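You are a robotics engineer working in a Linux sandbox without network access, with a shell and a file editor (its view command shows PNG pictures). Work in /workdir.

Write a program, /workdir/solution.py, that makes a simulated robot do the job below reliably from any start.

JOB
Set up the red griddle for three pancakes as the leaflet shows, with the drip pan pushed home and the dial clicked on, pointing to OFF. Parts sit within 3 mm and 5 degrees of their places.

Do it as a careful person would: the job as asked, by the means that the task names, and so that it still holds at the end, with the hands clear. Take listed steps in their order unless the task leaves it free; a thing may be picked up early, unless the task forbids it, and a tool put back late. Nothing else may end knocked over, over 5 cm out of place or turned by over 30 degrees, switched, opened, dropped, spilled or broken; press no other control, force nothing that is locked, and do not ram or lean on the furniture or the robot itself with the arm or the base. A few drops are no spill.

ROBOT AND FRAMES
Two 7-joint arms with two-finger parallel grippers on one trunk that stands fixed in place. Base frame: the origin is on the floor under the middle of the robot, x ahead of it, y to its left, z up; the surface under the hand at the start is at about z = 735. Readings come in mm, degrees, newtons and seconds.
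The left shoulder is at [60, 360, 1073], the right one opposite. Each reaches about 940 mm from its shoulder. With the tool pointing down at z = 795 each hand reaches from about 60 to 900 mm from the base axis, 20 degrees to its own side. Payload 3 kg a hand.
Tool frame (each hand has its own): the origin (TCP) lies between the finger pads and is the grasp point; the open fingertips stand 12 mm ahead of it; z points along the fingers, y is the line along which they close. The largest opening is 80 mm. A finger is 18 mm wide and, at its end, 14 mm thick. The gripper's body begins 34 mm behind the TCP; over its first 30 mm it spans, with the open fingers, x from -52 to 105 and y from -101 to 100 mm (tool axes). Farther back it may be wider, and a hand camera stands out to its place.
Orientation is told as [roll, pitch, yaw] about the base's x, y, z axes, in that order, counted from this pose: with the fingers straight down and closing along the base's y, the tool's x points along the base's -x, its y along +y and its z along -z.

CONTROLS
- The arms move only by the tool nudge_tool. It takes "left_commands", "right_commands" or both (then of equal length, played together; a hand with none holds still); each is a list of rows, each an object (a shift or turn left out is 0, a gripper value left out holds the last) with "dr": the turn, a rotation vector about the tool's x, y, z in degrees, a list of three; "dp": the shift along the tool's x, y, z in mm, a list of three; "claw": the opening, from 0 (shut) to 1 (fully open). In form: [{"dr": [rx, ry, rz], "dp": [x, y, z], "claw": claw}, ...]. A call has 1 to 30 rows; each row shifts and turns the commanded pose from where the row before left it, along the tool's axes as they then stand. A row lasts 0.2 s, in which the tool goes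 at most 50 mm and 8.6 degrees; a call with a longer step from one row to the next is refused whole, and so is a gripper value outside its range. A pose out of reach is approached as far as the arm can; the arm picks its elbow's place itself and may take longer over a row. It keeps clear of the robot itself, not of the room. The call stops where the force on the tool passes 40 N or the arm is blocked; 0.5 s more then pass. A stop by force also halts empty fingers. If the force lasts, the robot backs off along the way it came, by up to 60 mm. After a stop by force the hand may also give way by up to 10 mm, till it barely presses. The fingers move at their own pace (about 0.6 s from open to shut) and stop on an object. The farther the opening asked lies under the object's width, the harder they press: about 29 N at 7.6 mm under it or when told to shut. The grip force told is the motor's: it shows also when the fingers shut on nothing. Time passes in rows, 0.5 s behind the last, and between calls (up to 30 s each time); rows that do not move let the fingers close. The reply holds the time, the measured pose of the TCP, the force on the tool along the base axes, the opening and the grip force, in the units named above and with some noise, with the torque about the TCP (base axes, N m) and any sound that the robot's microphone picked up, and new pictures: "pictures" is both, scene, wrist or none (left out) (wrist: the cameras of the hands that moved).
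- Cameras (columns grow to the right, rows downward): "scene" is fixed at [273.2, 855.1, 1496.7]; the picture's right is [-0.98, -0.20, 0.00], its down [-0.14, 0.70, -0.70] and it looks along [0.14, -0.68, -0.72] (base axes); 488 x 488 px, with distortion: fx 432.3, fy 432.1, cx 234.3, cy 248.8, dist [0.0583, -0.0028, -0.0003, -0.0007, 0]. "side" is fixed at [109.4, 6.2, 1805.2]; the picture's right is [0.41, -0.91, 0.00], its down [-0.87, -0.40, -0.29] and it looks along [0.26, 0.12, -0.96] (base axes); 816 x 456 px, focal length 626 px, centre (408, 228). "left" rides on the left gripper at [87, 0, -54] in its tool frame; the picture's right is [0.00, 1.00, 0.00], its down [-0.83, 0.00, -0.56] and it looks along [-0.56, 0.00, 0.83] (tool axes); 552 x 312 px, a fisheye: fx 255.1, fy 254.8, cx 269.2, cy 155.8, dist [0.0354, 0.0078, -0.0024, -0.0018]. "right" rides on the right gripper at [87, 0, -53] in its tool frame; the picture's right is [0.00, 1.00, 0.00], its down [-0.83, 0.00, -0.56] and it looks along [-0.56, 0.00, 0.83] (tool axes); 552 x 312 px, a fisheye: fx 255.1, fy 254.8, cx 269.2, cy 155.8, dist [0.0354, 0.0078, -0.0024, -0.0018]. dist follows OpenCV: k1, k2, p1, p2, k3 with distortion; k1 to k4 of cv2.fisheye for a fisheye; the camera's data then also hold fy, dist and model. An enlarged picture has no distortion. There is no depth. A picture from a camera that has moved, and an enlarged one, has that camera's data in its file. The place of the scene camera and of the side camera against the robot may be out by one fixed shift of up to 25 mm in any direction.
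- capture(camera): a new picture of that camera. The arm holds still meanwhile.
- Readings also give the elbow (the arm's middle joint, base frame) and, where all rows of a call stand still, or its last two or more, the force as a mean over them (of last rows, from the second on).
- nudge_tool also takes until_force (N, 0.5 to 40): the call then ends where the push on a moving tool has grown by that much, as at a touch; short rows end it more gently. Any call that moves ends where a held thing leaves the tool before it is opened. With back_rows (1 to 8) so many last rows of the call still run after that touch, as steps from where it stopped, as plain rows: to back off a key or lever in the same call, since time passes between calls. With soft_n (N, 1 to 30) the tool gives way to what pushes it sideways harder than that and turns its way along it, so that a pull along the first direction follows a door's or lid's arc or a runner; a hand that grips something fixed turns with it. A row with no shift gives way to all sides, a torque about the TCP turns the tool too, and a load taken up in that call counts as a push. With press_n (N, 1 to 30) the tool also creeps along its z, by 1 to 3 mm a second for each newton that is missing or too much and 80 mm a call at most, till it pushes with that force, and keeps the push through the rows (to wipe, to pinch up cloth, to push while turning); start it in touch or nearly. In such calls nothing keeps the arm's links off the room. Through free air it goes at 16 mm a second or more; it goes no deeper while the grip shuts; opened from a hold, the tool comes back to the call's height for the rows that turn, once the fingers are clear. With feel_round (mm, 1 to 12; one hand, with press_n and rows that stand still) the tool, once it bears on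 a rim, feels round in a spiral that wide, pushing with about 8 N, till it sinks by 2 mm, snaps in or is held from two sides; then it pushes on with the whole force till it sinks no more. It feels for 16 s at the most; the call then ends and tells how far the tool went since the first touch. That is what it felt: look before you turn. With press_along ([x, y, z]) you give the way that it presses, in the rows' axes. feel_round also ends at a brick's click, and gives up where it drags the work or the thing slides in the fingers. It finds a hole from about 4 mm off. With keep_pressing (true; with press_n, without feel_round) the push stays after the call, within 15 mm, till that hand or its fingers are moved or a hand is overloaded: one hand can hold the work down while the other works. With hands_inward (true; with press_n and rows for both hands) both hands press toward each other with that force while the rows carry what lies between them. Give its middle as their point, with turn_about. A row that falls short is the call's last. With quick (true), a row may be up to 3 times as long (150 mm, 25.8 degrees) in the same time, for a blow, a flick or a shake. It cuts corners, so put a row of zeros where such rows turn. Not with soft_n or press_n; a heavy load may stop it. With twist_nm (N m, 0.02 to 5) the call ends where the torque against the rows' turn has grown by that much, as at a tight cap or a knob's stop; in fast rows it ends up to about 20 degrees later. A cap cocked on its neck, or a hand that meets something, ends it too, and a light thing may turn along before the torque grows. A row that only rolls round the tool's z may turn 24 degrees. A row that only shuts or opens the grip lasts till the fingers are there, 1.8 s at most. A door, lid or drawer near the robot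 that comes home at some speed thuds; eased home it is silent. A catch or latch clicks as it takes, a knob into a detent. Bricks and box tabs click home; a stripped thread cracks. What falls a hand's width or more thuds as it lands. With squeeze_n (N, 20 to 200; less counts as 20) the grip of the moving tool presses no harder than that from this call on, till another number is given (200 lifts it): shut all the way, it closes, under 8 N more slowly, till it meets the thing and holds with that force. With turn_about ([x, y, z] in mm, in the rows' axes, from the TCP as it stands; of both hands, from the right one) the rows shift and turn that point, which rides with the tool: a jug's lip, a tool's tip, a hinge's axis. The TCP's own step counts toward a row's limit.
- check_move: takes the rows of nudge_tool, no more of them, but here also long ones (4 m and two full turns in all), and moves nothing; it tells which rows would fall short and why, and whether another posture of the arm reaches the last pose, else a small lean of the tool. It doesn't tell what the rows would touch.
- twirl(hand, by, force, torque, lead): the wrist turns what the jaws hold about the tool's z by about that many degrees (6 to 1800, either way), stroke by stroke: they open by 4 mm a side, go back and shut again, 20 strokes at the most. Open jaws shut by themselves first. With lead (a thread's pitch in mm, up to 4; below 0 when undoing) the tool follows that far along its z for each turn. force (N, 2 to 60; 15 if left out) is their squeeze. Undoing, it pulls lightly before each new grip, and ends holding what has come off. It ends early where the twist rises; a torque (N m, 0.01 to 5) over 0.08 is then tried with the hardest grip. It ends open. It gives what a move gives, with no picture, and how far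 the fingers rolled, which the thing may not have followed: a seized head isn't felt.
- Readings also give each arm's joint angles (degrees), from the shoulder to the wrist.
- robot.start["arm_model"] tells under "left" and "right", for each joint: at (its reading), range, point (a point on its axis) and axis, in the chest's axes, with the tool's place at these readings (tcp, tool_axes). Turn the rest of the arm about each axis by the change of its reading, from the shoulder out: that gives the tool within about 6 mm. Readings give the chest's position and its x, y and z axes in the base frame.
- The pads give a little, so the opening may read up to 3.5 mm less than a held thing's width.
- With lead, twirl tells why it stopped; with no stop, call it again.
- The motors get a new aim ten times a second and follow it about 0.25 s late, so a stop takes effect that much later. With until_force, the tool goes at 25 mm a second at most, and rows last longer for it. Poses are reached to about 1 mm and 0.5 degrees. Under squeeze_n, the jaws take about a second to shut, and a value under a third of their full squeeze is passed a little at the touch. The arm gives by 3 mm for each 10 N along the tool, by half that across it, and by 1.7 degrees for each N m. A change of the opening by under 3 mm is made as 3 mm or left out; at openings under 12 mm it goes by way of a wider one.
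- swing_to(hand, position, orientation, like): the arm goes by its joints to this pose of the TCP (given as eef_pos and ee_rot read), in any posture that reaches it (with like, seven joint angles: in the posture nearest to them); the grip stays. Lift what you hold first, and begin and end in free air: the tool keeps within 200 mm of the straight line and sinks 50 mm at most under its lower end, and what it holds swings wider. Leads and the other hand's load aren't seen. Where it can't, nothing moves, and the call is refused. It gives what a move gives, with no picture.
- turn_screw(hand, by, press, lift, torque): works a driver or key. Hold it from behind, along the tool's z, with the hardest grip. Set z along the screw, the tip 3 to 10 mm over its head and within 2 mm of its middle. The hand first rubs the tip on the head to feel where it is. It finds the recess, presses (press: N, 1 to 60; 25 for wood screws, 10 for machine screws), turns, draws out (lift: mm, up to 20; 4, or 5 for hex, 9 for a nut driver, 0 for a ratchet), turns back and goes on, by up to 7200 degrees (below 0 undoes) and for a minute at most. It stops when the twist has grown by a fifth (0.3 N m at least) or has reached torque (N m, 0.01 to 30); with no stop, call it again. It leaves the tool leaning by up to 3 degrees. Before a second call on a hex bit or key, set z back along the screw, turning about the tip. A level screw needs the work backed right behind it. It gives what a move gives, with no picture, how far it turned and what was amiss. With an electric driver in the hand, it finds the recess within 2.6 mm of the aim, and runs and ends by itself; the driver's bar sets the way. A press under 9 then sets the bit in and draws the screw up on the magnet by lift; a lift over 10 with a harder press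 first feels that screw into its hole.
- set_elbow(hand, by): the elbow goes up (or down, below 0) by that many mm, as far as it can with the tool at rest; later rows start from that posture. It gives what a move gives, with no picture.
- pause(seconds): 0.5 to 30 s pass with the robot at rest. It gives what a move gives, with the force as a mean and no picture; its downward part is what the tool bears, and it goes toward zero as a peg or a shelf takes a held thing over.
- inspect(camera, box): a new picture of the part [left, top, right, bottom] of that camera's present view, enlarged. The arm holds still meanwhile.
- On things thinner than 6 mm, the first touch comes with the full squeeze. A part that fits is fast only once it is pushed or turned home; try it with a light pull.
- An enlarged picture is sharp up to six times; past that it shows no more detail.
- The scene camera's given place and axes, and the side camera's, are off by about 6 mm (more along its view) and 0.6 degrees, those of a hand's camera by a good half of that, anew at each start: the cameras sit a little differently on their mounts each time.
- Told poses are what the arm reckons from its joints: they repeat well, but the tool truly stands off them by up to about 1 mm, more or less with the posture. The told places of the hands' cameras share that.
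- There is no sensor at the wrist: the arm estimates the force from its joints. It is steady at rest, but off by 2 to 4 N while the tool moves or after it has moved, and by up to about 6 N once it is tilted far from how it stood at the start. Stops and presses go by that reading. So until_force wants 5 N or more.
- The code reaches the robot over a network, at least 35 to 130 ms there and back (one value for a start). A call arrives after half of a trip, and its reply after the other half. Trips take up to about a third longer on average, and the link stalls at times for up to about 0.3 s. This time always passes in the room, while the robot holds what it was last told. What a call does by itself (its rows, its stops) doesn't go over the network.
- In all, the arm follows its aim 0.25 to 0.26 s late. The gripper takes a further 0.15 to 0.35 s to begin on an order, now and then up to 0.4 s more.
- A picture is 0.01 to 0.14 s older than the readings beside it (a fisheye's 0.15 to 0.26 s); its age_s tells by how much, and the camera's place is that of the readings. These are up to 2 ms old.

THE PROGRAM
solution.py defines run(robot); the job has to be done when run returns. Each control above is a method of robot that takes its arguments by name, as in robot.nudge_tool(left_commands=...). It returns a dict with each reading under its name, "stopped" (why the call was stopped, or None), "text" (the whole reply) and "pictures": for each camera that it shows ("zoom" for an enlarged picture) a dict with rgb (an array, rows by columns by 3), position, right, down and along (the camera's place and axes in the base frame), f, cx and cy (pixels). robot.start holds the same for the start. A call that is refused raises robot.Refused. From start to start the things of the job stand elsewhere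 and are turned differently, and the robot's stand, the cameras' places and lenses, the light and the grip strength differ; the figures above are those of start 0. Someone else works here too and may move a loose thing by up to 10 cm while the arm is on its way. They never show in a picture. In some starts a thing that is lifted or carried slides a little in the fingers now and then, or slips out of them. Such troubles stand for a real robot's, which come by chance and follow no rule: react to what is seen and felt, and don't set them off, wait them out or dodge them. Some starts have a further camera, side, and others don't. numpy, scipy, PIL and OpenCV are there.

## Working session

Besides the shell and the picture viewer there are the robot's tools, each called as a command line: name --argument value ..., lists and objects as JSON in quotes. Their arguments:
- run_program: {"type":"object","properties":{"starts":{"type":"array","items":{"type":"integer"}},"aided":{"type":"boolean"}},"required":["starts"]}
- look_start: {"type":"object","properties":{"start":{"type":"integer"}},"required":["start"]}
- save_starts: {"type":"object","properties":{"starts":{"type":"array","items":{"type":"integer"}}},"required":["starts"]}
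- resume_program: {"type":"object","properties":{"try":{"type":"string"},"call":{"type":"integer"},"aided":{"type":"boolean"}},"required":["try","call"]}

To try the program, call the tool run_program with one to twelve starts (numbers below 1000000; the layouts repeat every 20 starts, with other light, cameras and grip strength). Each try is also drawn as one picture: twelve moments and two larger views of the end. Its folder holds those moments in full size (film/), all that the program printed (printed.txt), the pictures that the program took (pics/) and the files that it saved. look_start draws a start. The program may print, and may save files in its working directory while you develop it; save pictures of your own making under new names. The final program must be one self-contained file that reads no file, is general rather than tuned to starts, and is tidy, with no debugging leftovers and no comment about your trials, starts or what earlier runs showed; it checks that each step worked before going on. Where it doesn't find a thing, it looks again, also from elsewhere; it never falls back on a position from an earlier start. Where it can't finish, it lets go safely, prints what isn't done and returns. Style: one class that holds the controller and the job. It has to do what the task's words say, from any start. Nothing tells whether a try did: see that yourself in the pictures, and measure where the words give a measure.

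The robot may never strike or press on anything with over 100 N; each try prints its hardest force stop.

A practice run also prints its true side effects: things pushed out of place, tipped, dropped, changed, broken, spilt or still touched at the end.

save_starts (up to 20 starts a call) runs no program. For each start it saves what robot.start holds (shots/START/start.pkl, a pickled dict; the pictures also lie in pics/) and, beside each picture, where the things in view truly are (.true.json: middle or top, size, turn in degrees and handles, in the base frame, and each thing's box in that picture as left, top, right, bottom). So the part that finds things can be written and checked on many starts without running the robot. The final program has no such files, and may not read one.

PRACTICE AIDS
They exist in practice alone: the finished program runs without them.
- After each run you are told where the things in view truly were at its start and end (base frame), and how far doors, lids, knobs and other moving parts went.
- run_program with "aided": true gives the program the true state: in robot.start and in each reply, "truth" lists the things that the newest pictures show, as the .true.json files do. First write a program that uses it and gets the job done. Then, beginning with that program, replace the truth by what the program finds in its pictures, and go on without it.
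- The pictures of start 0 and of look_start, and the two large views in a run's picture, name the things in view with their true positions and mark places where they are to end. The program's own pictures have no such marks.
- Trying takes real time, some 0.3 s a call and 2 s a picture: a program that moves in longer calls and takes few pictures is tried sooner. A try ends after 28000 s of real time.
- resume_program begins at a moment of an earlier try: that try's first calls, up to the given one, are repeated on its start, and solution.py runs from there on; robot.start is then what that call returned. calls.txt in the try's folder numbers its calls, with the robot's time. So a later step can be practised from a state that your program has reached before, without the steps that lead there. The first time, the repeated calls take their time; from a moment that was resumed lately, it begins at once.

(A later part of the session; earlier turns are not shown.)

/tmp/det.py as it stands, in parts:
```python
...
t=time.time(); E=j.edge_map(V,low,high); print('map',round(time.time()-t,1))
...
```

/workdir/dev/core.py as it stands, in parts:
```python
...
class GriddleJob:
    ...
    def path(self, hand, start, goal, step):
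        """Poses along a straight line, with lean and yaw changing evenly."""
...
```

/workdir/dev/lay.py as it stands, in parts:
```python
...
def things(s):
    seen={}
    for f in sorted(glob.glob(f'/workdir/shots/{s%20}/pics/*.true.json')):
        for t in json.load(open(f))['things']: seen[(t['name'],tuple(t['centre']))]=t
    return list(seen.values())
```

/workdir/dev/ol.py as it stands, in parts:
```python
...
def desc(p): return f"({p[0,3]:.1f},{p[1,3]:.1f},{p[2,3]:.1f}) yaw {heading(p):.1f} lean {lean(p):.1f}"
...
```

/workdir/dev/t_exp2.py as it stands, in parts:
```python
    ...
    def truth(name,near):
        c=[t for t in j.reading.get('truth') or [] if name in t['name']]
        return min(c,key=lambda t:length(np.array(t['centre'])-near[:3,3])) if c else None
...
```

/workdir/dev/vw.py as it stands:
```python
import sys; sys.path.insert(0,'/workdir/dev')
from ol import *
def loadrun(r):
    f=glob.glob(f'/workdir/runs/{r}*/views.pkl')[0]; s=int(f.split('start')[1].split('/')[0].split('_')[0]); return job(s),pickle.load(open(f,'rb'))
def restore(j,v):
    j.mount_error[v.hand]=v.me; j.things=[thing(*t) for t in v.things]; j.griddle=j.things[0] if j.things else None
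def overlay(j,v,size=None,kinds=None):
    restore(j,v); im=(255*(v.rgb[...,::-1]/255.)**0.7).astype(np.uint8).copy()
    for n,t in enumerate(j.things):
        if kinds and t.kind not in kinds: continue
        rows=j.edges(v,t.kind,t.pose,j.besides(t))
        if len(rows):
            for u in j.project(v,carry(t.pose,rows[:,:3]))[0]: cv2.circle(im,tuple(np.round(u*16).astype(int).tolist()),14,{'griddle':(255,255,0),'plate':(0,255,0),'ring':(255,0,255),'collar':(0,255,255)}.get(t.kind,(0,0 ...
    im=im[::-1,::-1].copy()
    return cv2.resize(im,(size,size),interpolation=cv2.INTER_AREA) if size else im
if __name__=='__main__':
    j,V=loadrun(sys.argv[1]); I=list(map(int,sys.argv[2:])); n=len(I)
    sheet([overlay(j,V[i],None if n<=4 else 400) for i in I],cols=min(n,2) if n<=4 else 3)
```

run_program --starts '[2,3,4,5,6,7,8,9]' --aided true

```text
start 2: the program ran to its end; ended at 608 s after 335 calls; force stops 0; side effects: none; picture: runs/012_start2/film.png
truly, at the start (base frame, mm): red griddle middle [594.0, 228.0, 765.0], turned -91.0 degrees; griddle plate middle [645.0, 647.0, 758.0], turned -171.0 degrees; pancake ring middle [440.0, 475.0, 763.0], turned -90.0 degrees; paper collar middle [437.0, -79.0, 769.0], turned -90.0 degrees; steam cover middle [433.0, -179.0, 788.0], turned -90.0 degrees; pancake ring middle [525.0, 442.0, 763.0], turned -25.0 degrees; paper collar middle [545.0, -82.0, 769.0], turned -90.0 degrees; steam cover middle [556.0, -237.0, 786.0], turned -104.0 degrees; pancake ring middle [662.0, 448.0, 763.0], turned -115.0 degrees; paper collar middle [685.0, -79.0, 769.0], turned -94.0 degrees; steam cover middle [683.0, -188.0, 788.0], turned -88.0 degrees; drip pan middle [488.0, 3.0, 754.0], turned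 -90.0 degrees; heat dial middle [610.0, 34.0, 752.0], turned 109.0 degrees; white prep board middle [545.0, -93.0, 739.0], turned -90.0 degrees; beater whisk middle [785.0, -311.0, 819.0], turned -90.0 degrees; wooden crank knob middle [660.0, -390.0, 753.0], turned -90.0 degrees
truly, at the end (base frame, mm): red griddle middle [594.0, 228.0, 765.0], turned -91.0 degrees; griddle plate middle [625.0, 227.0, 796.0], turned -91.0 degrees; pancake ring middle [617.0, 141.0, 806.0], turned -90.0 degrees; paper collar middle [619.0, 227.0, 812.0], turned -46.0 degrees; steam cover middle [621.0, 312.0, 831.0], turned -91.0 degrees; pancake ring middle [622.0, 313.0, 806.0], turned -25.0 degrees; paper collar middle [622.0, 313.0, 812.0], turned -93.0 degrees; steam cover middle [620.0, 228.0, 831.0], turned -102.0 degrees; pancake ring middle [619.0, 228.0, 806.0], turned -115.0 degrees; paper collar middle [617.0, 142.0, 812.0], turned -66.0 degrees; steam cover middle [618.0, 141.0, 831.0], turned -58.0 degrees; drip pan middle [529.0, 299.0, 756.0], turned -91.0 degrees; heat dial middle [534.0, 129.0, 792.0], turned -86.0 degrees; white prep board middle [545.0, 543.0, 739.0], turned -90.0 degrees
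The griddle is set up.

start 3: the program ran to its end; ended at 759 s after 413 calls; force stops 1, the hardest at 40 N; side effects: none; picture: runs/012_start3/film.png
truly, at the start (base frame, mm): red griddle middle [518.0, 165.0, 765.0], turned -95.0 degrees; griddle plate middle [545.0, 598.0, 758.0], turned 12.0 degrees; pancake ring middle [353.0, 352.0, 761.0], turned -126.0 degrees; paper collar middle [336.0, 52.0, 761.0], turned -179.0 degrees; steam cover middle [278.0, -274.0, 785.0], turned 131.0 degrees; pancake ring middle [459.0, 392.0, 763.0], turned 78.0 degrees; paper collar middle [445.0, -132.0, 769.0], turned -90.0 degrees; steam cover middle [478.0, -241.0, 788.0], turned 151.0 degrees; pancake ring middle [550.0, 425.0, 763.0], turned -90.0 degrees; paper collar middle [582.0, -66.0, 769.0], turned -87.0 degrees; steam cover middle [589.0, -273.0, 785.0], turned 179.0 degrees; drip pan middle [329.0, -62.0, 754.0], turned 130.0 degrees; heat dial middle [515.0, -47.0, 752.0], turned -65.0 degrees; beater whisk middle [685.0, -361.0, 819.0], turned -90.0 degrees; whisk rack middle [685.0, -395.0, 800.0], turned -90.0 degrees; beater whisk middle [685.0, -429.0, 819.0], turned -90.0 degrees
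truly, at the end (base frame, mm): red griddle middle [536.0, 154.0, 765.0], turned -102.0 degrees; griddle plate middle [565.0, 148.0, 796.0], turned -102.0 degrees; pancake ring middle [578.0, 233.0, 806.0], turned -168.0 degrees; paper collar middle [541.0, 65.0, 812.0], turned 167.0 degrees; steam cover middle [578.0, 233.0, 831.0], turned 121.0 degrees; pancake ring middle [560.0, 149.0, 806.0], turned 68.0 degrees; paper collar middle [559.0, 149.0, 812.0], turned -54.0 degrees; steam cover middle [560.0, 149.0, 831.0], turned 139.0 degrees; pancake ring middle [542.0, 65.0, 806.0], turned -103.0 degrees; paper collar middle [577.0, 233.0, 812.0], turned -78.0 degrees; steam cover middle [542.0, 65.0, 831.0], turned -149.0 degrees; drip pan middle [345.0, 68.0, 746.0], turned -96.0 degrees; heat dial middle [515.0, -47.0, 752.0], turned -65.0 degrees; beater jar middle [585.0, -545.0, 791.0], turned -90.0 degrees; white prep board middle [445.0, 493.0, 739.0], turned -90.0 degrees; brass pinion middle [553.0, -655.0, 743.0], turned -90.0 degrees
Stopped: the pan could not be put in its place. Not done: pan, dial.

start 4: the program ran to its end; ended at 515 s after 299 calls; force stops 0; side effects: none; picture: runs/012_start4/film.png
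truly, at the start (base frame, mm): red griddle middle [562.0, 135.0, 765.0], turned -90.0 degrees; griddle plate middle [599.0, 583.0, 757.0], turned -172.0 degrees; pancake ring middle [404.0, 386.0, 763.0], turned 125.0 degrees; paper collar middle [390.0, -174.0, 769.0], turned -89.0 degrees; steam cover middle [324.0, -269.0, 787.0], turned 28.0 degrees; pancake ring middle [401.0, 285.0, 759.0], turned -122.0 degrees; paper collar middle [498.0, -175.0, 769.0], turned -89.0 degrees; steam cover middle [456.0, -277.0, 788.0], turned -20.0 degrees; pancake ring middle [523.0, 365.0, 763.0], turned 50.0 degrees; paper collar middle [606.0, -170.0, 769.0], turned -89.0 degrees; steam cover middle [612.0, -269.0, 788.0], turned -89.0 degrees; drip pan middle [375.0, -38.0, 752.0], turned -163.0 degrees; heat dial middle [584.0, -94.0, 752.0], turned -19.0 degrees; white prep board middle [498.0, -186.0, 739.0], turned -89.0 degrees; leaflet middle [824.0, 191.0, 868.0], turned -89.0 degrees; beater whisk middle [735.0, -411.0, 819.0], turned -90.0 degrees
truly, at the end (base frame, mm): red griddle middle [519.0, 138.0, 765.0], turned -89.0 degrees; griddle plate middle [549.0, 140.0, 796.0], turned -89.0 degrees; pancake ring middle [542.0, 225.0, 806.0], turned -159.0 degrees; paper collar middle [545.0, 53.0, 812.0], turned -91.0 degrees; steam cover middle [537.0, 225.0, 833.0], turned 31.0 degrees; pancake ring middle [543.0, 140.0, 806.0], turned -30.0 degrees; paper collar middle [541.0, 225.0, 812.0], turned -85.0 degrees; steam cover middle [541.0, 53.0, 833.0], turned -16.0 degrees; pancake ring middle [546.0, 53.0, 806.0], turned 48.0 degrees; paper collar middle [543.0, 139.0, 812.0], turned -44.0 degrees; steam cover middle [539.0, 137.0, 833.0], turned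 -88.0 degrees; drip pan middle [449.0, 207.0, 754.0], turned -90.0 degrees; heat dial middle [584.0, -94.0, 752.0], turned -19.0 degrees; beater jar middle [635.0, -595.0, 791.0], turned -90.0 degrees; white prep board middle [495.0, 443.0, 739.0], turned -90.0 degrees; brass pinion middle [603.0, -705.0, 743.0], turned -90.0 degrees
Stopped: no grip takes the pan to its place without a collision. Not done: pan, dial.

start 5: the program ran to its end; ended at 512 s after 357 calls; force stops 0; side effects: none; picture: runs/012_start5/film.png
truly, at the start (base frame, mm): red griddle middle [556.0, 232.0, 765.0], turned -91.0 degrees; griddle plate middle [438.0, 656.0, 758.0], turned 21.0 degrees; pancake ring middle [398.0, 367.0, 755.0], turned -68.0 degrees; paper collar middle [388.0, -74.0, 769.0], turned -91.0 degrees; steam cover middle [382.0, -174.0, 788.0], turned -91.0 degrees; pancake ring middle [403.0, 477.0, 763.0], turned -78.0 degrees; paper collar middle [476.0, -96.0, 769.0], turned -2.0 degrees; steam cover middle [487.0, -197.0, 788.0], turned -26.0 degrees; pancake ring middle [600.0, 475.0, 763.0], turned -90.0 degrees; paper collar middle [620.0, -92.0, 769.0], turned 88.0 degrees; steam cover middle [608.0, -186.0, 788.0], turned 10.0 degrees; drip pan middle [401.0, 51.0, 753.0], turned 2.0 degrees; heat dial middle [478.0, 23.0, 752.0], turned -124.0 degrees; beater whisk middle [735.0, -311.0, 819.0], turned -90.0 degrees; whisk rack middle [735.0, -345.0, 800.0], turned -90.0 degrees; beater whisk middle [735.0, -379.0, 819.0], turned -90.0 degrees
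truly, at the end (base frame, mm): red griddle middle [556.0, 232.0, 765.0], turned -91.0 degrees; griddle plate middle [391.0, 225.0, 770.0], turned 86.0 degrees; pancake ring middle [404.0, 382.0, 755.0], turned -64.0 degrees; paper collar middle [388.0, -74.0, 769.0], turned -91.0 degrees; steam cover middle [382.0, -174.0, 788.0], turned -91.0 degrees; pancake ring middle [403.0, 477.0, 763.0], turned -78.0 degrees; paper collar middle [476.0, -96.0, 769.0], turned -2.0 degrees; steam cover middle [487.0, -197.0, 788.0], turned -26.0 degrees; pancake ring middle [600.0, 475.0, 763.0], turned -90.0 degrees; paper collar middle [620.0, -92.0, 769.0], turned 88.0 degrees; steam cover middle [608.0, -186.0, 788.0], turned 10.0 degrees; drip pan middle [403.0, 43.0, 754.0], turned 1.0 degrees; heat dial middle [478.0, 23.0, 752.0], turned -124.0 degrees; white prep board middle [495.0, 543.0, 739.0], turned -90.0 degrees; brass pinion middle [603.0, -605.0, 743.0], turned -90.0 degrees; brass pinion middle [603.0, -661.0, 743.0], turned -90.0 degrees
Stopped: the plate could not be put in its place. Not done: plate, ring, ring, ring, collar, collar, collar, cover, cover, cover, pan, dial.

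start 6: the program ran to its end; ended at 231 s after 147 calls; force stops 0; side effects: none; picture: runs/012_start6/film.png
truly, at the start (base frame, mm): red griddle middle [491.0, 170.0, 765.0], turned -88.0 degrees; griddle plate middle [502.0, 569.0, 758.0], turned 178.0 degrees; pancake ring middle [325.0, 354.0, 762.0], turned 79.0 degrees; paper collar middle [358.0, -130.0, 769.0], turned -157.0 degrees; steam cover middle [316.0, -278.0, 786.0], turned 102.0 degrees; pancake ring middle [448.0, 427.0, 763.0], turned 20.0 degrees; paper collar middle [472.0, -134.0, 769.0], turned -176.0 degrees; steam cover middle [449.0, -222.0, 788.0], turned -90.0 degrees; pancake ring middle [562.0, 390.0, 763.0], turned -62.0 degrees; paper collar middle [606.0, -96.0, 769.0], turned -62.0 degrees; steam cover middle [587.0, -203.0, 788.0], turned -113.0 degrees; drip pan middle [331.0, -15.0, 754.0], turned -160.0 degrees; heat dial middle [410.0, -32.0, 752.0], turned -83.0 degrees; leaflet middle [743.0, 243.0, 868.0], turned -88.0 degrees; beater whisk middle [685.0, -361.0, 819.0], turned -90.0 degrees; whisk rack middle [685.0, -395.0, 800.0], turned -90.0 degrees
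truly, at the end (base frame, mm): red griddle middle [491.0, 170.0, 765.0], turned -88.0 degrees; griddle plate middle [319.0, 163.0, 750.0], turned -88.0 degrees; pancake ring middle [325.0, 354.0, 762.0], turned 79.0 degrees; paper collar middle [358.0, -130.0, 769.0], turned -157.0 degrees; steam cover middle [316.0, -278.0, 786.0], turned 102.0 degrees; pancake ring middle [448.0, 427.0, 763.0], turned 20.0 degrees; paper collar middle [472.0, -134.0, 769.0], turned -176.0 degrees; steam cover middle [449.0, -222.0, 788.0], turned -90.0 degrees; pancake ring middle [562.0, 390.0, 763.0], turned -62.0 degrees; paper collar middle [606.0, -96.0, 769.0], turned -62.0 degrees; steam cover middle [587.0, -203.0, 788.0], turned -113.0 degrees; drip pan middle [332.0, -20.0, 754.0], turned -161.0 degrees; heat dial middle [410.0, -32.0, 752.0], turned -83.0 degrees; beater jar middle [585.0, -545.0, 791.0], turned -90.0 degrees; white prep board middle [447.0, 487.0, 739.0], turned -92.0 degrees; brass pinion middle [553.0, -655.0, 743.0], turned -90.0 degrees
Stopped: no grip takes the plate to its place without a collision. Not done: plate, ring, ring, ring, collar, collar, collar, cover, cover, cover, pan, dial.

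start 7: the program ran to its end; ended at 603 s after 343 calls; force stops 1, the hardest at 44 N; side effects: none; picture: runs/012_start7/film.png
truly, at the start (base frame, mm): red griddle middle [504.0, 282.0, 765.0], turned -95.0 degrees; griddle plate middle [489.0, 676.0, 758.0], turned 0.0 degrees; pancake ring middle [332.0, 475.0, 763.0], turned 113.0 degrees; paper collar middle [337.0, -29.0, 769.0], turned -90.0 degrees; steam cover middle [333.0, -129.0, 788.0], turned -90.0 degrees; pancake ring middle [448.0, 557.0, 763.0], turned -93.0 degrees; paper collar middle [445.0, -32.0, 769.0], turned -90.0 degrees; steam cover middle [445.0, -129.0, 788.0], turned -90.0 degrees; pancake ring middle [591.0, 550.0, 763.0], turned 5.0 degrees; paper collar middle [553.0, -29.0, 769.0], turned -90.0 degrees; steam cover middle [568.0, -189.0, 786.0], turned 26.0 degrees; drip pan middle [388.0, 53.0, 754.0], turned -90.0 degrees; heat dial middle [321.0, 151.0, 744.0], turned 70.0 degrees; beater whisk middle [685.0, -261.0, 819.0], turned -90.0 degrees; whisk rack middle [685.0, -295.0, 800.0], turned -90.0 degrees; beater whisk middle [685.0, -329.0, 819.0], turned -90.0 degrees
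truly, at the end (base frame, mm): red griddle middle [504.0, 282.0, 765.0], turned -95.0 degrees; griddle plate middle [535.0, 280.0, 796.0], turned -95.0 degrees; pancake ring middle [538.0, 366.0, 806.0], turned 167.0 degrees; paper collar middle [522.0, 194.0, 812.0], turned -50.0 degrees; steam cover middle [531.0, 279.0, 831.0], turned -95.0 degrees; pancake ring middle [530.0, 281.0, 806.0], turned -99.0 degrees; paper collar middle [530.0, 281.0, 812.0], turned -45.0 degrees; steam cover middle [537.0, 365.0, 831.0], turned -96.0 degrees; pancake ring middle [522.0, 194.0, 806.0], turned -1.0 degrees; paper collar middle [538.0, 366.0, 812.0], turned -95.0 degrees; steam cover middle [522.0, 195.0, 831.0], turned 67.0 degrees; drip pan middle [326.0, 239.0, 746.0], turned -100.0 degrees; heat dial middle [321.0, 151.0, 744.0], turned 70.0 degrees; white prep board middle [445.0, -43.0, 739.0], turned -90.0 degrees; white prep board middle [445.0, 593.0, 739.0], turned -90.0 degrees
Stopped: the pan could not be put in its place. Not done: pan, dial.

start 8: the program ran to its end; ended at 469 s after 267 calls; force stops 0; side effects: none; picture: runs/012_start8/film.png
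truly, at the start (base frame, mm): red griddle middle [508.0, 224.0, 765.0], turned -90.0 degrees; griddle plate middle [445.0, 655.0, 758.0], turned -94.0 degrees; pancake ring middle [341.0, 389.0, 760.0], turned 114.0 degrees; paper collar middle [321.0, -57.0, 769.0], turned -127.0 degrees; steam cover middle [333.0, -179.0, 788.0], turned -90.0 degrees; pancake ring middle [467.0, 441.0, 763.0], turned 43.0 degrees; paper collar middle [529.0, 18.0, 769.0], turned -96.0 degrees; steam cover middle [439.0, -162.0, 788.0], turned 12.0 degrees; pancake ring middle [579.0, 517.0, 763.0], turned -12.0 degrees; paper collar middle [553.0, -79.0, 769.0], turned -90.0 degrees; steam cover middle [557.0, -179.0, 788.0], turned -90.0 degrees; drip pan middle [325.0, 109.0, 746.0], turned -34.0 degrees; heat dial middle [442.0, -8.0, 752.0], turned 174.0 degrees; white prep board middle [445.0, -93.0, 739.0], turned -90.0 degrees; leaflet middle [776.0, 165.0, 868.0], turned -104.0 degrees; beater whisk middle [685.0, -311.0, 819.0], turned -90.0 degrees
truly, at the end (base frame, mm): red griddle middle [508.0, 224.0, 765.0], turned -90.0 degrees; griddle plate middle [540.0, 224.0, 796.0], turned -90.0 degrees; pancake ring middle [535.0, 310.0, 806.0], turned -155.0 degrees; paper collar middle [535.0, 137.0, 812.0], turned -98.0 degrees; steam cover middle [536.0, 224.0, 831.0], turned -90.0 degrees; pancake ring middle [534.0, 224.0, 806.0], turned 44.0 degrees; paper collar middle [534.0, 224.0, 812.0], turned -52.0 degrees; steam cover middle [535.0, 311.0, 831.0], turned 12.0 degrees; pancake ring middle [535.0, 137.0, 806.0], turned -12.0 degrees; paper collar middle [536.0, 310.0, 812.0], turned -87.0 degrees; steam cover middle [534.0, 139.0, 831.0], turned -90.0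 degrees; drip pan middle [442.0, 295.0, 755.0], turned -91.0 degrees; heat dial middle [449.0, 124.0, 792.0], turned -91.0 degrees; white prep board middle [445.0, 543.0, 739.0], turned -90.0 degrees; brass pinion middle [553.0, -605.0, 743.0], turned -90.0 degrees; brass pinion middle [553.0, -661.0, 743.0], turned -90.0 degrees
The griddle is set up.

start 9: the program ran to its end; ended at 537 s after 309 calls; force stops 0; side effects: none; picture: runs/012_start9/film.png
truly, at the start (base frame, mm): red griddle middle [529.0, 163.0, 765.0], turned -90.0 degrees; griddle plate middle [430.0, 583.0, 758.0], turned -3.0 degrees; pancake ring middle [364.0, 297.0, 755.0], turned 39.0 degrees; paper collar middle [363.0, -119.0, 769.0], turned -27.0 degrees; steam cover middle [314.0, -234.0, 788.0], turned -68.0 degrees; pancake ring middle [467.0, 454.0, 763.0], turned 92.0 degrees; paper collar middle [443.0, -130.0, 769.0], turned -91.0 degrees; steam cover middle [441.0, -227.0, 788.0], turned -91.0 degrees; pancake ring middle [550.0, 425.0, 763.0], turned -90.0 degrees; paper collar middle [620.0, -124.0, 767.0], turned -23.0 degrees; steam cover middle [570.0, -239.0, 788.0], turned 44.0 degrees; drip pan middle [325.0, 51.0, 746.0], turned -157.0 degrees; heat dial middle [404.0, -49.0, 752.0], turned -102.0 degrees; beater whisk middle [685.0, -361.0, 819.0], turned -90.0 degrees; whisk rack middle [685.0, -395.0, 800.0], turned -90.0 degrees; beater whisk middle [685.0, -429.0, 819.0], turned -90.0 degrees
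truly, at the end (base frame, mm): red griddle middle [529.0, 163.0, 765.0], turned -90.0 degrees; griddle plate middle [560.0, 163.0, 796.0], turned -90.0 degrees; pancake ring middle [556.0, 250.0, 806.0], turned -9.0 degrees; paper collar middle [555.0, 77.0, 812.0], turned -28.0 degrees; steam cover middle [555.0, 77.0, 831.0], turned -68.0 degrees; pancake ring middle [555.0, 163.0, 806.0], turned 109.0 degrees; paper collar middle [556.0, 250.0, 812.0], turned -91.0 degrees; steam cover middle [555.0, 249.0, 831.0], turned -91.0 degrees; pancake ring middle [555.0, 77.0, 806.0], turned -90.0 degrees; paper collar middle [555.0, 163.0, 812.0], turned 21.0 degrees; steam cover middle [556.0, 163.0, 831.0], turned 45.0 degrees; drip pan middle [463.0, 232.0, 756.0], turned -90.0 degrees; heat dial middle [408.0, 123.0, 744.0], turned -40.0 degrees; beater jar middle [585.0, -545.0, 791.0], turned -90.0 degrees; white prep board middle [445.0, 493.0, 739.0], turned -90.0 degrees; brass pinion middle [553.0, -655.0, 743.0], turned -90.0 degrees
Stopped: no grip takes the dial to its place without a collision. Not done: dial.
```

```bash
cd /workdir; grep -h -A1 "SLIP" runs/012_start*/log.txt | cut -c1-200; for s in 2 3 4 5 6 7 8 9; do echo -n "$s: "; grep -c SLIP runs/012_start$s/log.txt; done
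```

```text
   SLIP cover part at (55.3,-165.8,62.2) y90.2 t[0.8 0.7]
   ! call 187 t325.2 nudge_tool stopped=stopped in row 4 (left hand): the held thing left the tool; the commanded pose is now the measured one []
--
   SLIP dial part at (194.9,17.9,98.9) y-160.9 t[-0.  -0.1]
   ! call 256 t466.2 nudge_tool stopped=stopped in row 6 (right hand): the held thing left the tool; the commanded pose is now the measured one []
--
   SLIP pan part at (-70.2,-111.3,80.4) y-0.2 t[-0.   0.1]
   ! call 228 t403.8 nudge_tool stopped=stopped in row 27 (left hand): the held thing left the tool; the commanded pose is now the measured one []
--
   SLIP collar part at (194.3,-5.1,108.7) y111.6 t[0.  0.1]
   ! call 127 t204.5 nudge_tool stopped=stopped in row 11 (left hand): the held thing left the tool; the commanded pose is now the measured one ['heard: thud']
--
   SLIP ring part at (-135.2,-163.4,65.1) y90.0 t[0.1 0. ]
   ! call 99 t165.5 nudge_tool stopped=stopped in row 4 (right hand): the held thing left the tool; the commanded pose is now the measured one []
2: 2
3: 0
4: 1
5: 0
6: 0
7: 1
8: 0
9: 1
```

```bash
cd /workdir && for s in 5 6; do echo "#### $s"; sed -n '/== plate/,$p' runs/012_start$s/log.txt | cut -c1-200 | head -48; done
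```

```text
#### 5
== plate 0 call 44 t72.2
  plan call 44 left cost 2.0 at (-420.4,-128.3,7.5) y112.6 t[-0.1  0.1] grip 0 yaw 21 spot False
   confirm v21 True [1.06 1.05] d (0.6,0.2,0.7) y0.1 t[-0.2 -0. ] z8.1 lean 0.1
   confirm v22 True [1.10 1.09] d (0.3,0.4,0.3) y-0.1 t[0.  0.1] z8.4 lean 0.1
  take -> True w4.5 F[-1.9 -0.8 -0.7] J[-28, 28, -12, 135, 19, 18, -36]
   held v23 True [0.93] d (0.6,-0.2,0.0) y0.2 t[-0.2 -0.2]
   base v24 True [0.85] d (2.1,-3.8,-0.1) y0.4 t[0. 0.] z-0.1
   ! call 56 t101.3 nudge_tool stopped=stopped in row 6 (left hand): TOUCH's line, as far along as th []
   held v25 True [0.86] d (-0.3,0.6,0.4) y0.1 t[-0.1 -0.2]
  push -> False off [-0.3  0.1  6.6] 0.4 w4.5 F[-0.1  1.5 -5.1] J[1, 31, 12, 119, -12, 32, -70] yaw -91 strain 0.00
   held v26 True [0.84] d (0.3,0.2,-0.3) y-0.1 t[0.  0.1]
   base v27 True [0.82] d (2.0,-2.2,-0.8) y-0.2 t[0. 0.] z-0.9
   ! call 63 t107.8 nudge_tool stopped=stopped in row 7 (left hand): TOUCH's line, as far along as th []
   held v28 True [0.92] d (-0.4,0.0,-0.1) y0.3 t[-0.6 -0.1]
  push -> False off [ 0.3 -0.   7. ] 1.0 w4.5 F[-0.3  0.5 -3.1] J[1, 30, 12, 119, -12, 31, -70] yaw -91 strain 0.00
   held v29 True [0.93] d (0.2,-0.4,-0.2) y-0.3 t[0.3 0.3]
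   base v30 True [0.78 0.83] d (3.5,0.3,-1.1) y-0.1 t[0. 0.] z-2.0
   ! call 70 t114.3 nudge_tool stopped=stopped in row 6 (left hand): TOUCH's line, as far along as th []
   held v31 True [0.95] d (0.2,-0.2,0.3) y-0.1 t[ 0.2 -0.1]
  push -> False off [ 0.4 -0.3  8.1] 0.4 w4.5 F[ 0.4  0.1 -3. ] J[1, 31, 12, 119, -12, 31, -70] yaw -92 strain 0.00
  >> put_aside call 72
   held v32 True [0.92] d (1.9,-0.8,0.8) y-0.2 t[-2.2 -5.5]
   ! call 75 t123.3 nudge_tool stopped=stopped in row 3 (left hand): TOUCH's line, as far along as th []
  plan call 77 left cost 7.1 at (-1.5,-162.9,30.9) y179.4 t[3.5 4.2] grip 0 yaw 88 spot False
   confirm v33 True [1.05] d (4.6,4.3,-5.9) y0.6 t[ 2.7 -4.7] z23.1 lean 9.0
   confirm v34 True [0.97] d (0.6,0.3,-0.5) y-0.0 t[ 0.8 -0.3] z22.7 lean 9.3
  take -> True w4.5 F[-0.7 -0.7 -0.7] J[-94, -16, 134, 167, 26, 9, 103]
   held v35 True [0.89] d (0.4,0.1,-0.6) y0.2 t[-0.2 -0.2]
   base v36 True [0.87] d (0.2,-0.1,0.0) y0.1 t[0. 0.] z-2.0
   ! call 89 t146.7 nudge_tool stopped=stopped in row 5 (left hand): TOUCH's line, as far along as th []
   held v37 True [0.92] d (-0.3,0.3,0.4) y0.1 t[ 0.  -0.1]
  push -> False off [-0.   0.   8.1] 0.2 w4.5 F[-0.9 -0.9 -3. ] J[-128, -38, 142, 117, 38, 37, -103] yaw -92 strain 0.00
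   held v38 True [0.92] d (0.0,-0.8,-0.5) y-0.4 t[0.1 0.3]
   base v39 True [0.69 0.71] d (1.1,-0.1,0.0) y-0.1 t[0. 0.] z-2.0
   ! call 96 t152.9 nudge_tool stopped=stopped in row 5 (left hand): TOUCH's line, as far along as th []
   held v40 True [0.94] d (-0.0,0.2,-0.1) y-0.0 t[-0.1  0.1]
  push -> False off [-0.1  0.3  7.6] 0.3 w4.5 F[ 0.2 -0.2 -2.6] J[-128, -38, 142, 117, 38, 38, -103] yaw -91 strain 0.00
   held v41 True [0.83] d (-0.0,0.8,0.7) y0.6 t[ 0.2 -0.4]
   base v42 True [0.87] d (-1.1,-0.1,0.0) y0.0 t[0. 0.] z-2.0
   ! call 103 t159.3 nudge_tool stopped=stopped in row 6 (left hand): TOUCH's line, as far along as th []
   held v43 True [0.94] d (0.0,-0.4,-0.1) y-0.5 t[0. 0.]
  push -> False off [ 0.4 -0.3  7.9] 0.7 w4.5 F[-1.   3.1 -2.6] J[-127, -38, 142, 117, 38, 38, -103] yaw -92 strain 0.00
  >> put_aside call 105
   held v44 True [0.93] d (2.0,-0.5,0.7) y0.0 t[-2.2 -4.8]
   ! call 108 t168.6 nudge_tool stopped=stopped in row 5 (left hand): TOUCH's line, as far along as th []
  plan call 110 left cost 6.9 at (0.8,-163.7,21.9) y179.8 t[1.6 2.2] grip 0 yaw 89 spot False
   confirm v45 True [1.04] d (0.9,-7.4,0.6) y-2.2 t[-1.2 -6.8] z20.7 lean 9.4
   confirm v46 True [1.04] d (0.4,-0.0,0.3) y-0.2 t[2.1 0.1] z21.2 lean 9.0
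#### 6
== plate 0 call 44 t68.5
  plan call 44 left cost 6.0 at (-397.3,23.3,7.3) y-93.3 t[0.2 0.8] grip 1 yaw -2 spot False
   confirm v21 True [1.09 1.06] d (0.4,0.0,0.6) y0.0 t[ 0.7 -0.2] z8.1 lean 0.1
   confirm v22 True [1.10 1.10] d (-0.2,0.1,0.2) y-0.0 t[ 0. -0.] z8.3 lean 0.0
  take -> True w4.5 F[ 0.4 -0.1  0.6] J[-11, 25, -7, 141, 12, 15, -31]
   held v23 True [1.05] d (-0.3,0.4,-1.2) y0.3 t[0.1 0. ]
   base v24 True [1.08] d (-0.6,-3.9,-0.5) y0.3 t[-0. -0.] z-0.3
   ! call 56 t95.3 nudge_tool stopped=stopped in row 8 (left hand): TOUCH's line, as far along as th []
   held v25 True [0.93] d (0.6,-0.1,0.6) y-0.1 t[-0.2 -0.1]
  push -> False off [ 0.6 -0.1  6.2] 0.3 w4.5 F[ 1.   0.9 -3.7] J[41, 26, -19, 129, 18, 28, 100] yaw 92 strain 0.91
   held v26 True [1.07] d (-0.3,-0.0,-0.6) y0.3 t[-0.4 -0.2]
   base v27 True [1.04] d (-1.0,-2.5,-0.3) y-0.1 t[0. 0.] z-0.6
   ! call 63 t101.6 nudge_tool stopped=stopped in row 7 (left hand): TOUCH's line, as far along as th []
   held v28 True [0.98] d (-0.0,-0.2,0.3) y-0.3 t[0.5 0.2]
  push -> False off [ 0.  -0.2  6.2] 0.2 w4.5 F[ 0.7  0.6 -1.8] J[41, 26, -19, 129, 18, 27, 100] yaw 92 strain 0.91
   held v29 True [1.01] d (0.1,0.0,-0.4) y0.1 t[-0.2 -0.1]
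   base v30 True [1.09] d (0.5,-0.2,-0.1) y0.1 t[0. 0.] z-0.7
   ! call 70 t107.8 nudge_tool stopped=stopped in row 8 (left hand): TOUCH's line, as far along as th []
   held v31 True [0.99] d (-0.1,-0.0,0.3) y-0.1 t[ 0.2 -0. ]
  push -> False off [-0.3  0.2  6.2] 0.5 w4.5 F[ 1. -1. -4.] J[41, 26, -19, 129, 18, 28, 100] yaw 92 strain 0.91
  >> put_aside call 72
   held v32 True [1.06] d (0.1,0.4,-0.0) y0.1 t[-0.4 -0.1]
   ! call 75 t120.3 nudge_tool stopped=stopped in row 10 (left hand): TOUCH's line, as far along as t []
  plan call 77 right cost 8.0 at (-0.0,-164.8,0.5) y-180.0 t[0.4 0.2] grip 1 yaw 272 spot False
   confirm v33 True [1.03 1.13] d (0.6,-0.9,0.0) y-0.3 t[0.4 0.1] z-0.2 lean 0.1
   confirm v34 True [1.12 1.11] d (-0.1,-0.1,0.5) y0.0 t[-0. -0.] z0.3 lean 0.1
  take -> True w4.5 F[-1.4  0.9  1.5] J[58, 36, 9, 121, -13, 24, -194]
   held v35 True [1.12] d (-0.2,-0.5,0.1) y0.0 t[-0.1 -0.2]
   base v36 True [0.84] d (0.1,-0.8,0.4) y-0.2 t[0. 0.] z-0.3
   ! call 92 t158.7 nudge_tool stopped=stopped in row 7 (right hand): TOUCH's line, as far along as t []
   held v37 True [1.09] d (0.1,0.2,-0.3) y0.0 t[-0.3 -0. ]
  push -> False off [-0.2 -0.3  5.4] 0.8 w4.5 F[-0.6 -0.3 -0.9] J[62, 54, -20, 78, 22, 52, -56] yaw 92 strain 0.11
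   held v38 True [1.14] d (-0.1,-0.2,-0.0) y0.0 t[ 0.  -0.1]
   base v39 True [1.07] d (0.8,-0.0,0.5) y-0.0 t[0. 0.] z0.3
   ! call 99 t165.3 nudge_tool stopped=stopped in row 8 (right hand): TOUCH's line, as far along as t []
   held v40 True [1.08] d (0.2,-0.1,-0.1) y-0.1 t[-0.1  0.1]
  push -> False off [-0.2 -0.3  5.1] 0.7 w4.5 F[-1.8  0.  -0.7] J[62, 54, -20, 78, 21, 51, -56] yaw 92 strain 0.09
   held v41 True [1.13] d (-0.1,0.0,-0.1) y0.1 t[ 0.3 -0. ]
   base v42 True [0.81] d (1.1,-0.2,0.3) y0.1 t[0. 0.] z0.5
   ! call 106 t171.8 nudge_tool stopped=stopped in row 8 (right hand): TOUCH's line, as far along as t []
   held v43 True [1.10] d (0.2,-0.0,0.3) y-0.0 t[-0.2 -0.2]
  push -> False off [0.1 0.2 4.5] 1.0 w4.5 F[-0.7  0.1 -1.8] J[61, 54, -19, 79, 21, 51, -56] yaw 91 strain 0.09
  >> put_aside call 108
   held v44 True [1.14] d (-0.1,0.1,-0.5) y-0.1 t[-0.1 -0.1]
  plan call 113 right cost 7.9 at (0.0,-165.6,-0.6) y179.8 t[0.1 0.1] grip 1 yaw 272 spot False
   confirm v45 True [0.94 1.03] d (0.4,-0.2,-0.1) y-0.0 t[0.  0.1] z-0.2 lean 0.1
   confirm v46 True [1.03 1.04] d (-0.1,0.3,0.4) y0.1 t[-0.  -0.1] z0.3 lean 0.2
  take -> True w4.5 F[-1.2 -0.1  1.7] J[55, 36, 12, 121, -17, 24, -192]
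```

```bash
cd /workdir && cat dev/err.py dev/ol.py; python3 dev/vw.py 012_start6 24 27 25 23; python3 - <<'E'
import sys; sys.path.insert(0,'/workdir/dev')
from vw import *
for r in ('012_start5','012_start6'):
    j,V=loadrun(r)
    for i in (22,23,24,25,27,28,30):
        v=V[i]; g=v.things[0][1]
        print(r,i,desc(g),[(t['name'],t.get('middle'),t.get('turn')) for t in (v.truth or []) if 'riddle' in t['name']])
print(V[24].truth[0])
E
```

```text
import sys; sys.path.insert(0,'/workdir/dev')
from vw import *
from det import NAMES
j,V=loadrun(sys.argv[1])
for i in map(int,sys.argv[3:]):
    v=V[i]; restore(j,v); kind=sys.argv[2]
    part=min((t for t in j.things if t.kind==kind),key=lambda t:length(centre(t)[:2]-v.tool[:2,3]))
    d=(1.5,1.5,1.5,2,2,.01)
    p,m=j.recognise(kind,part.pose,[v],d,j.besides(part)); p,sh=j.fit(kind,p,[v],1.5,(3,3,3,3,3,.01),j.besides(part))
    T=min((t for t in v.truth if t['name']==NAMES[kind]),key=lambda t:length(np.array(t['centre'])-centre(part)))
    c=carry(p,SHAPES[kind].centre); e=(c-T['centre'])
    print(i,v.hand[0],v.held,f'merit {m:.2f} lean {lean(p):.1f}/{T["tilt"]}','err tool',e@v.tool[:3,:3],'cam',e@j.camera(v)[:3,:3],'dist',round(length(j.camera(v)[:3,3]-c)),f'yaw {heading(v.tool@DOWN):.0f}')
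import os; os.environ['OMP_NUM_THREADS']='1'; os.environ['OPENBLAS_NUM_THREADS']='1'
import sys,pickle,glob,time; sys.path.insert(0,'/workdir/dev')
import importlib,core
from core import *
np.set_printoptions(precision=2,suppress=True,linewidth=200)
def job(s=0):
    return GriddleJob(SimpleNamespace(start=pickle.load(open(f'/workdir/shots/{s%20}/start.pkl','rb'))))
def desc(p): return f"({p[0,3]:.1f},{p[1,3]:.1f},{p[2,3]:.1f}) yaw {heading(p):.1f} lean {lean(p):.1f}"
def draw(j,view,items,others=(),size=None,gamma=0.8):
    im=(255*(view.rgb[...,::-1]/255.)**gamma).astype(np.uint8).copy()
    for n,(kind,pose) in enumerate(items):
        rows=j.edges(view,kind,pose,others)
        for u in j.project(view,carry(pose,rows[:,:3]))[0]: cv2.circle(im,tuple(np.round(u*16).astype(int).tolist()),14,[(0,255,0),(255,0,255),(0,255,255),(255,255,0)][n%4],-1,cv2.LINE_AA,4)
    im=im[::-1,::-1].copy()
    return cv2.resize(im,(size,size),interpolation=cv2.INTER_AREA) if size else im
def sheet(ims,out='/tmp/a.png',cols=3):
    ims=list(ims)
    while len(ims)%cols: ims.append(np.zeros_like(ims[0]))
    cv2.imwrite(out,np.vstack([np.hstack(ims[i:i+cols]) for i in range(0,len(ims),cols)]))
def calib(j,d,verbose=True):
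    g=j.spot_griddle(d['first'])
    if verbose: print('spot',desc(g))
    for h in HANDS:
        p=j.solve_mount(h,d['cal_'+h],g); q=j.fit('griddle',p,d['cal_'+h],1,LEVEL)[1]; g=p
        if verbose: print(h,desc(p),round(q,2),j.mount_error[h][:3,3],rotvec(j.mount_error[h]))
    return p
def oldview(name):
    p=pickle.load(open(f'/workdir/runs/003_start0/{name}.pkl','rb')); t=shift(*p['tool'][0]); t[:3,:3]=p['tool'][1]
    return SimpleNamespace(hand=p['hand'],tool=t,width=80.,told=GriddleJob.told_camera(p),f=p['f'],centre=np.array([p['cx'],p['cy']]),rgb=p['rgb'],cache={})
def parfit(j,build,par,fixed,groups,reaches=(2,1.4,1,0.7,0.5),doubt=(5,5,5,5,5,5),cam=0.3,pw=2.0):
    """groups: list of (pose, views[, others]). Fits shape parameters, poses and small per-view camera shifts."""
    keys=[k for k in par if k not in fixed]; views=[(g,v) for g,G in enumerate(groups) for v in G[1]]
    x=np.r_[[par[k] for k in keys],np.zeros(6*len(groups)+3*len(views))]; x0=x.copy(); nk=len(keys)
    def state(x):
        core.SHAPES['tmp']=build(SimpleNamespace(**dict(par,**dict(zip(keys,x)))))
        P=[displaced(G[0],x[nk+6*g:][:6],G[0][:3,3]) for g,G in enumerate(groups)]
        return [shift(*x[nk+6*len(groups)+3*i:][:3])@P[g] for i,(g,v) in enumerate(views)],P
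    def allrows(v,p):
        m=core.SHAPES['tmp']; eye=carry(inverse(p),j.camera(v)[:3,3]); rows=[m.edges]
        for radius,low,high,darker in m.outlines:
            for s in(-1,1):
                a=np.arctan2(eye[1],eye[0])+s*np.arccos(min(1,radius/length(eye[:2]))); o=np.array([np.cos(a),np.sin(a),0])
                r=line(radius*o+low*UP,radius*o+high*UP,darker*o,step=(high-low)/9.5)
                if length(eye[:2])<1.3*radius: r[:,10:]=-eye
                rows.append(r)
        return np.vstack(rows),eye
    for reach in reaches:
        M=[]
        for (g,v),p in zip(views,state(x)[0]):
            rows,eye=allrows(v,p); ok=(((eye-rows[:,:3])*rows[:,10:]).sum(1)>=0)&j.in_sight(v,carry(p,rows[:,:3]),[('tmp',p),*(groups[g][2] if len(groups[g])>2 else ())])
            M.append((ok,*j.match(v,rows[ok],p,reach)))
        def res(x):
            o=[]
            for (g,v),p,(ok,goal,n,st) in zip(views,state(x)[0],M):
                u,sc=j.project(v,carry(p,allrows(v,p)[0][ok,:3])); o.append(((u-goal)*n).sum(1)*sc*np.sqrt(st)/max(0.15,0.3*reach))
            e=x[nk:]
            return np.concatenate(o+[(x-x0)[:nk]/pw,(e[:6*len(groups)].reshape(-1,6)/doubt).ravel()*2,e[6*len(groups):]/cam*2])
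        x=least_squares(res,x,loss='cauchy',max_nfev=8).x
    PV,P=state(x)
    print({k:round(float(v),2) for k,v in zip(keys,x)},[desc(p) for p in P])
    return [draw(j,v,[('tmp',p)],gamma=0.7) for (g,v),p in zip(views,PV)],PV
012_start5 22 (555.0,231.2,735.0) yaw -91.5 lean 0.0 [('red griddle', None, None), ('griddle plate', None, None)]
012_start5 23 (555.0,231.2,735.0) yaw -91.5 lean 0.0 [('red griddle', None, None), ('griddle plate', None, None)]
012_start5 24 (555.0,231.2,735.0) yaw -91.5 lean 0.0 [('red griddle', None, None), ('griddle plate', None, None)]
012_start5 25 (551.1,229.3,734.9) yaw -91.0 lean 0.0 [('red griddle', None, None), ('griddle plate', None, None)]
012_start5 27 (551.1,229.3,734.9) yaw -91.0 lean 0.0 [('red griddle', None, None), ('griddle plate', None, None)]
012_start5 28 (548.9,227.3,734.1) yaw -91.2 lean 0.0 [('red griddle', None, None), ('griddle plate', None, None)]
012_start5 30 (548.9,227.3,734.1) yaw -91.2 lean 0.0 [('red griddle', None, None), ('griddle plate', None, None)]
012_start6 22 (490.6,170.9,735.2) yaw -88.4 lean 0.0 [('red griddle', None, None), ('griddle plate', None, None)]
012_start6 23 (490.6,170.9,735.2) yaw -88.4 lean 0.0 [('red griddle', None, None), ('griddle plate', None, None)]
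012_start6 24 (490.6,170.9,735.2) yaw -88.4 lean 0.0 [('red griddle', None, None), ('griddle plate', None, None)]
012_start6 25 (486.7,171.4,734.7) yaw -88.1 lean 0.0 [('red griddle', None, None), ('griddle plate', None, None)]
012_start6 27 (486.7,171.4,734.7) yaw -88.1 lean 0.0 [('red griddle', None, None), ('griddle plate', None, None)]
012_start6 28 (484.1,172.4,734.4) yaw -88.2 lean 0.0 [('red griddle', None, None), ('griddle plate', None, None)]
012_start6 30 (484.1,172.4,734.4) yaw -88.2 lean 0.0 [('red griddle', None, None), ('griddle plate', None, None)]
{'name': 'red griddle', 'centre': [491.0, 170.0, 765.0], 'size': [310.0, 177.0, 60.0], 'yaw': -88.0, 'tilt': 0, 'foot_top_z': [735.0, 794.0]}
```

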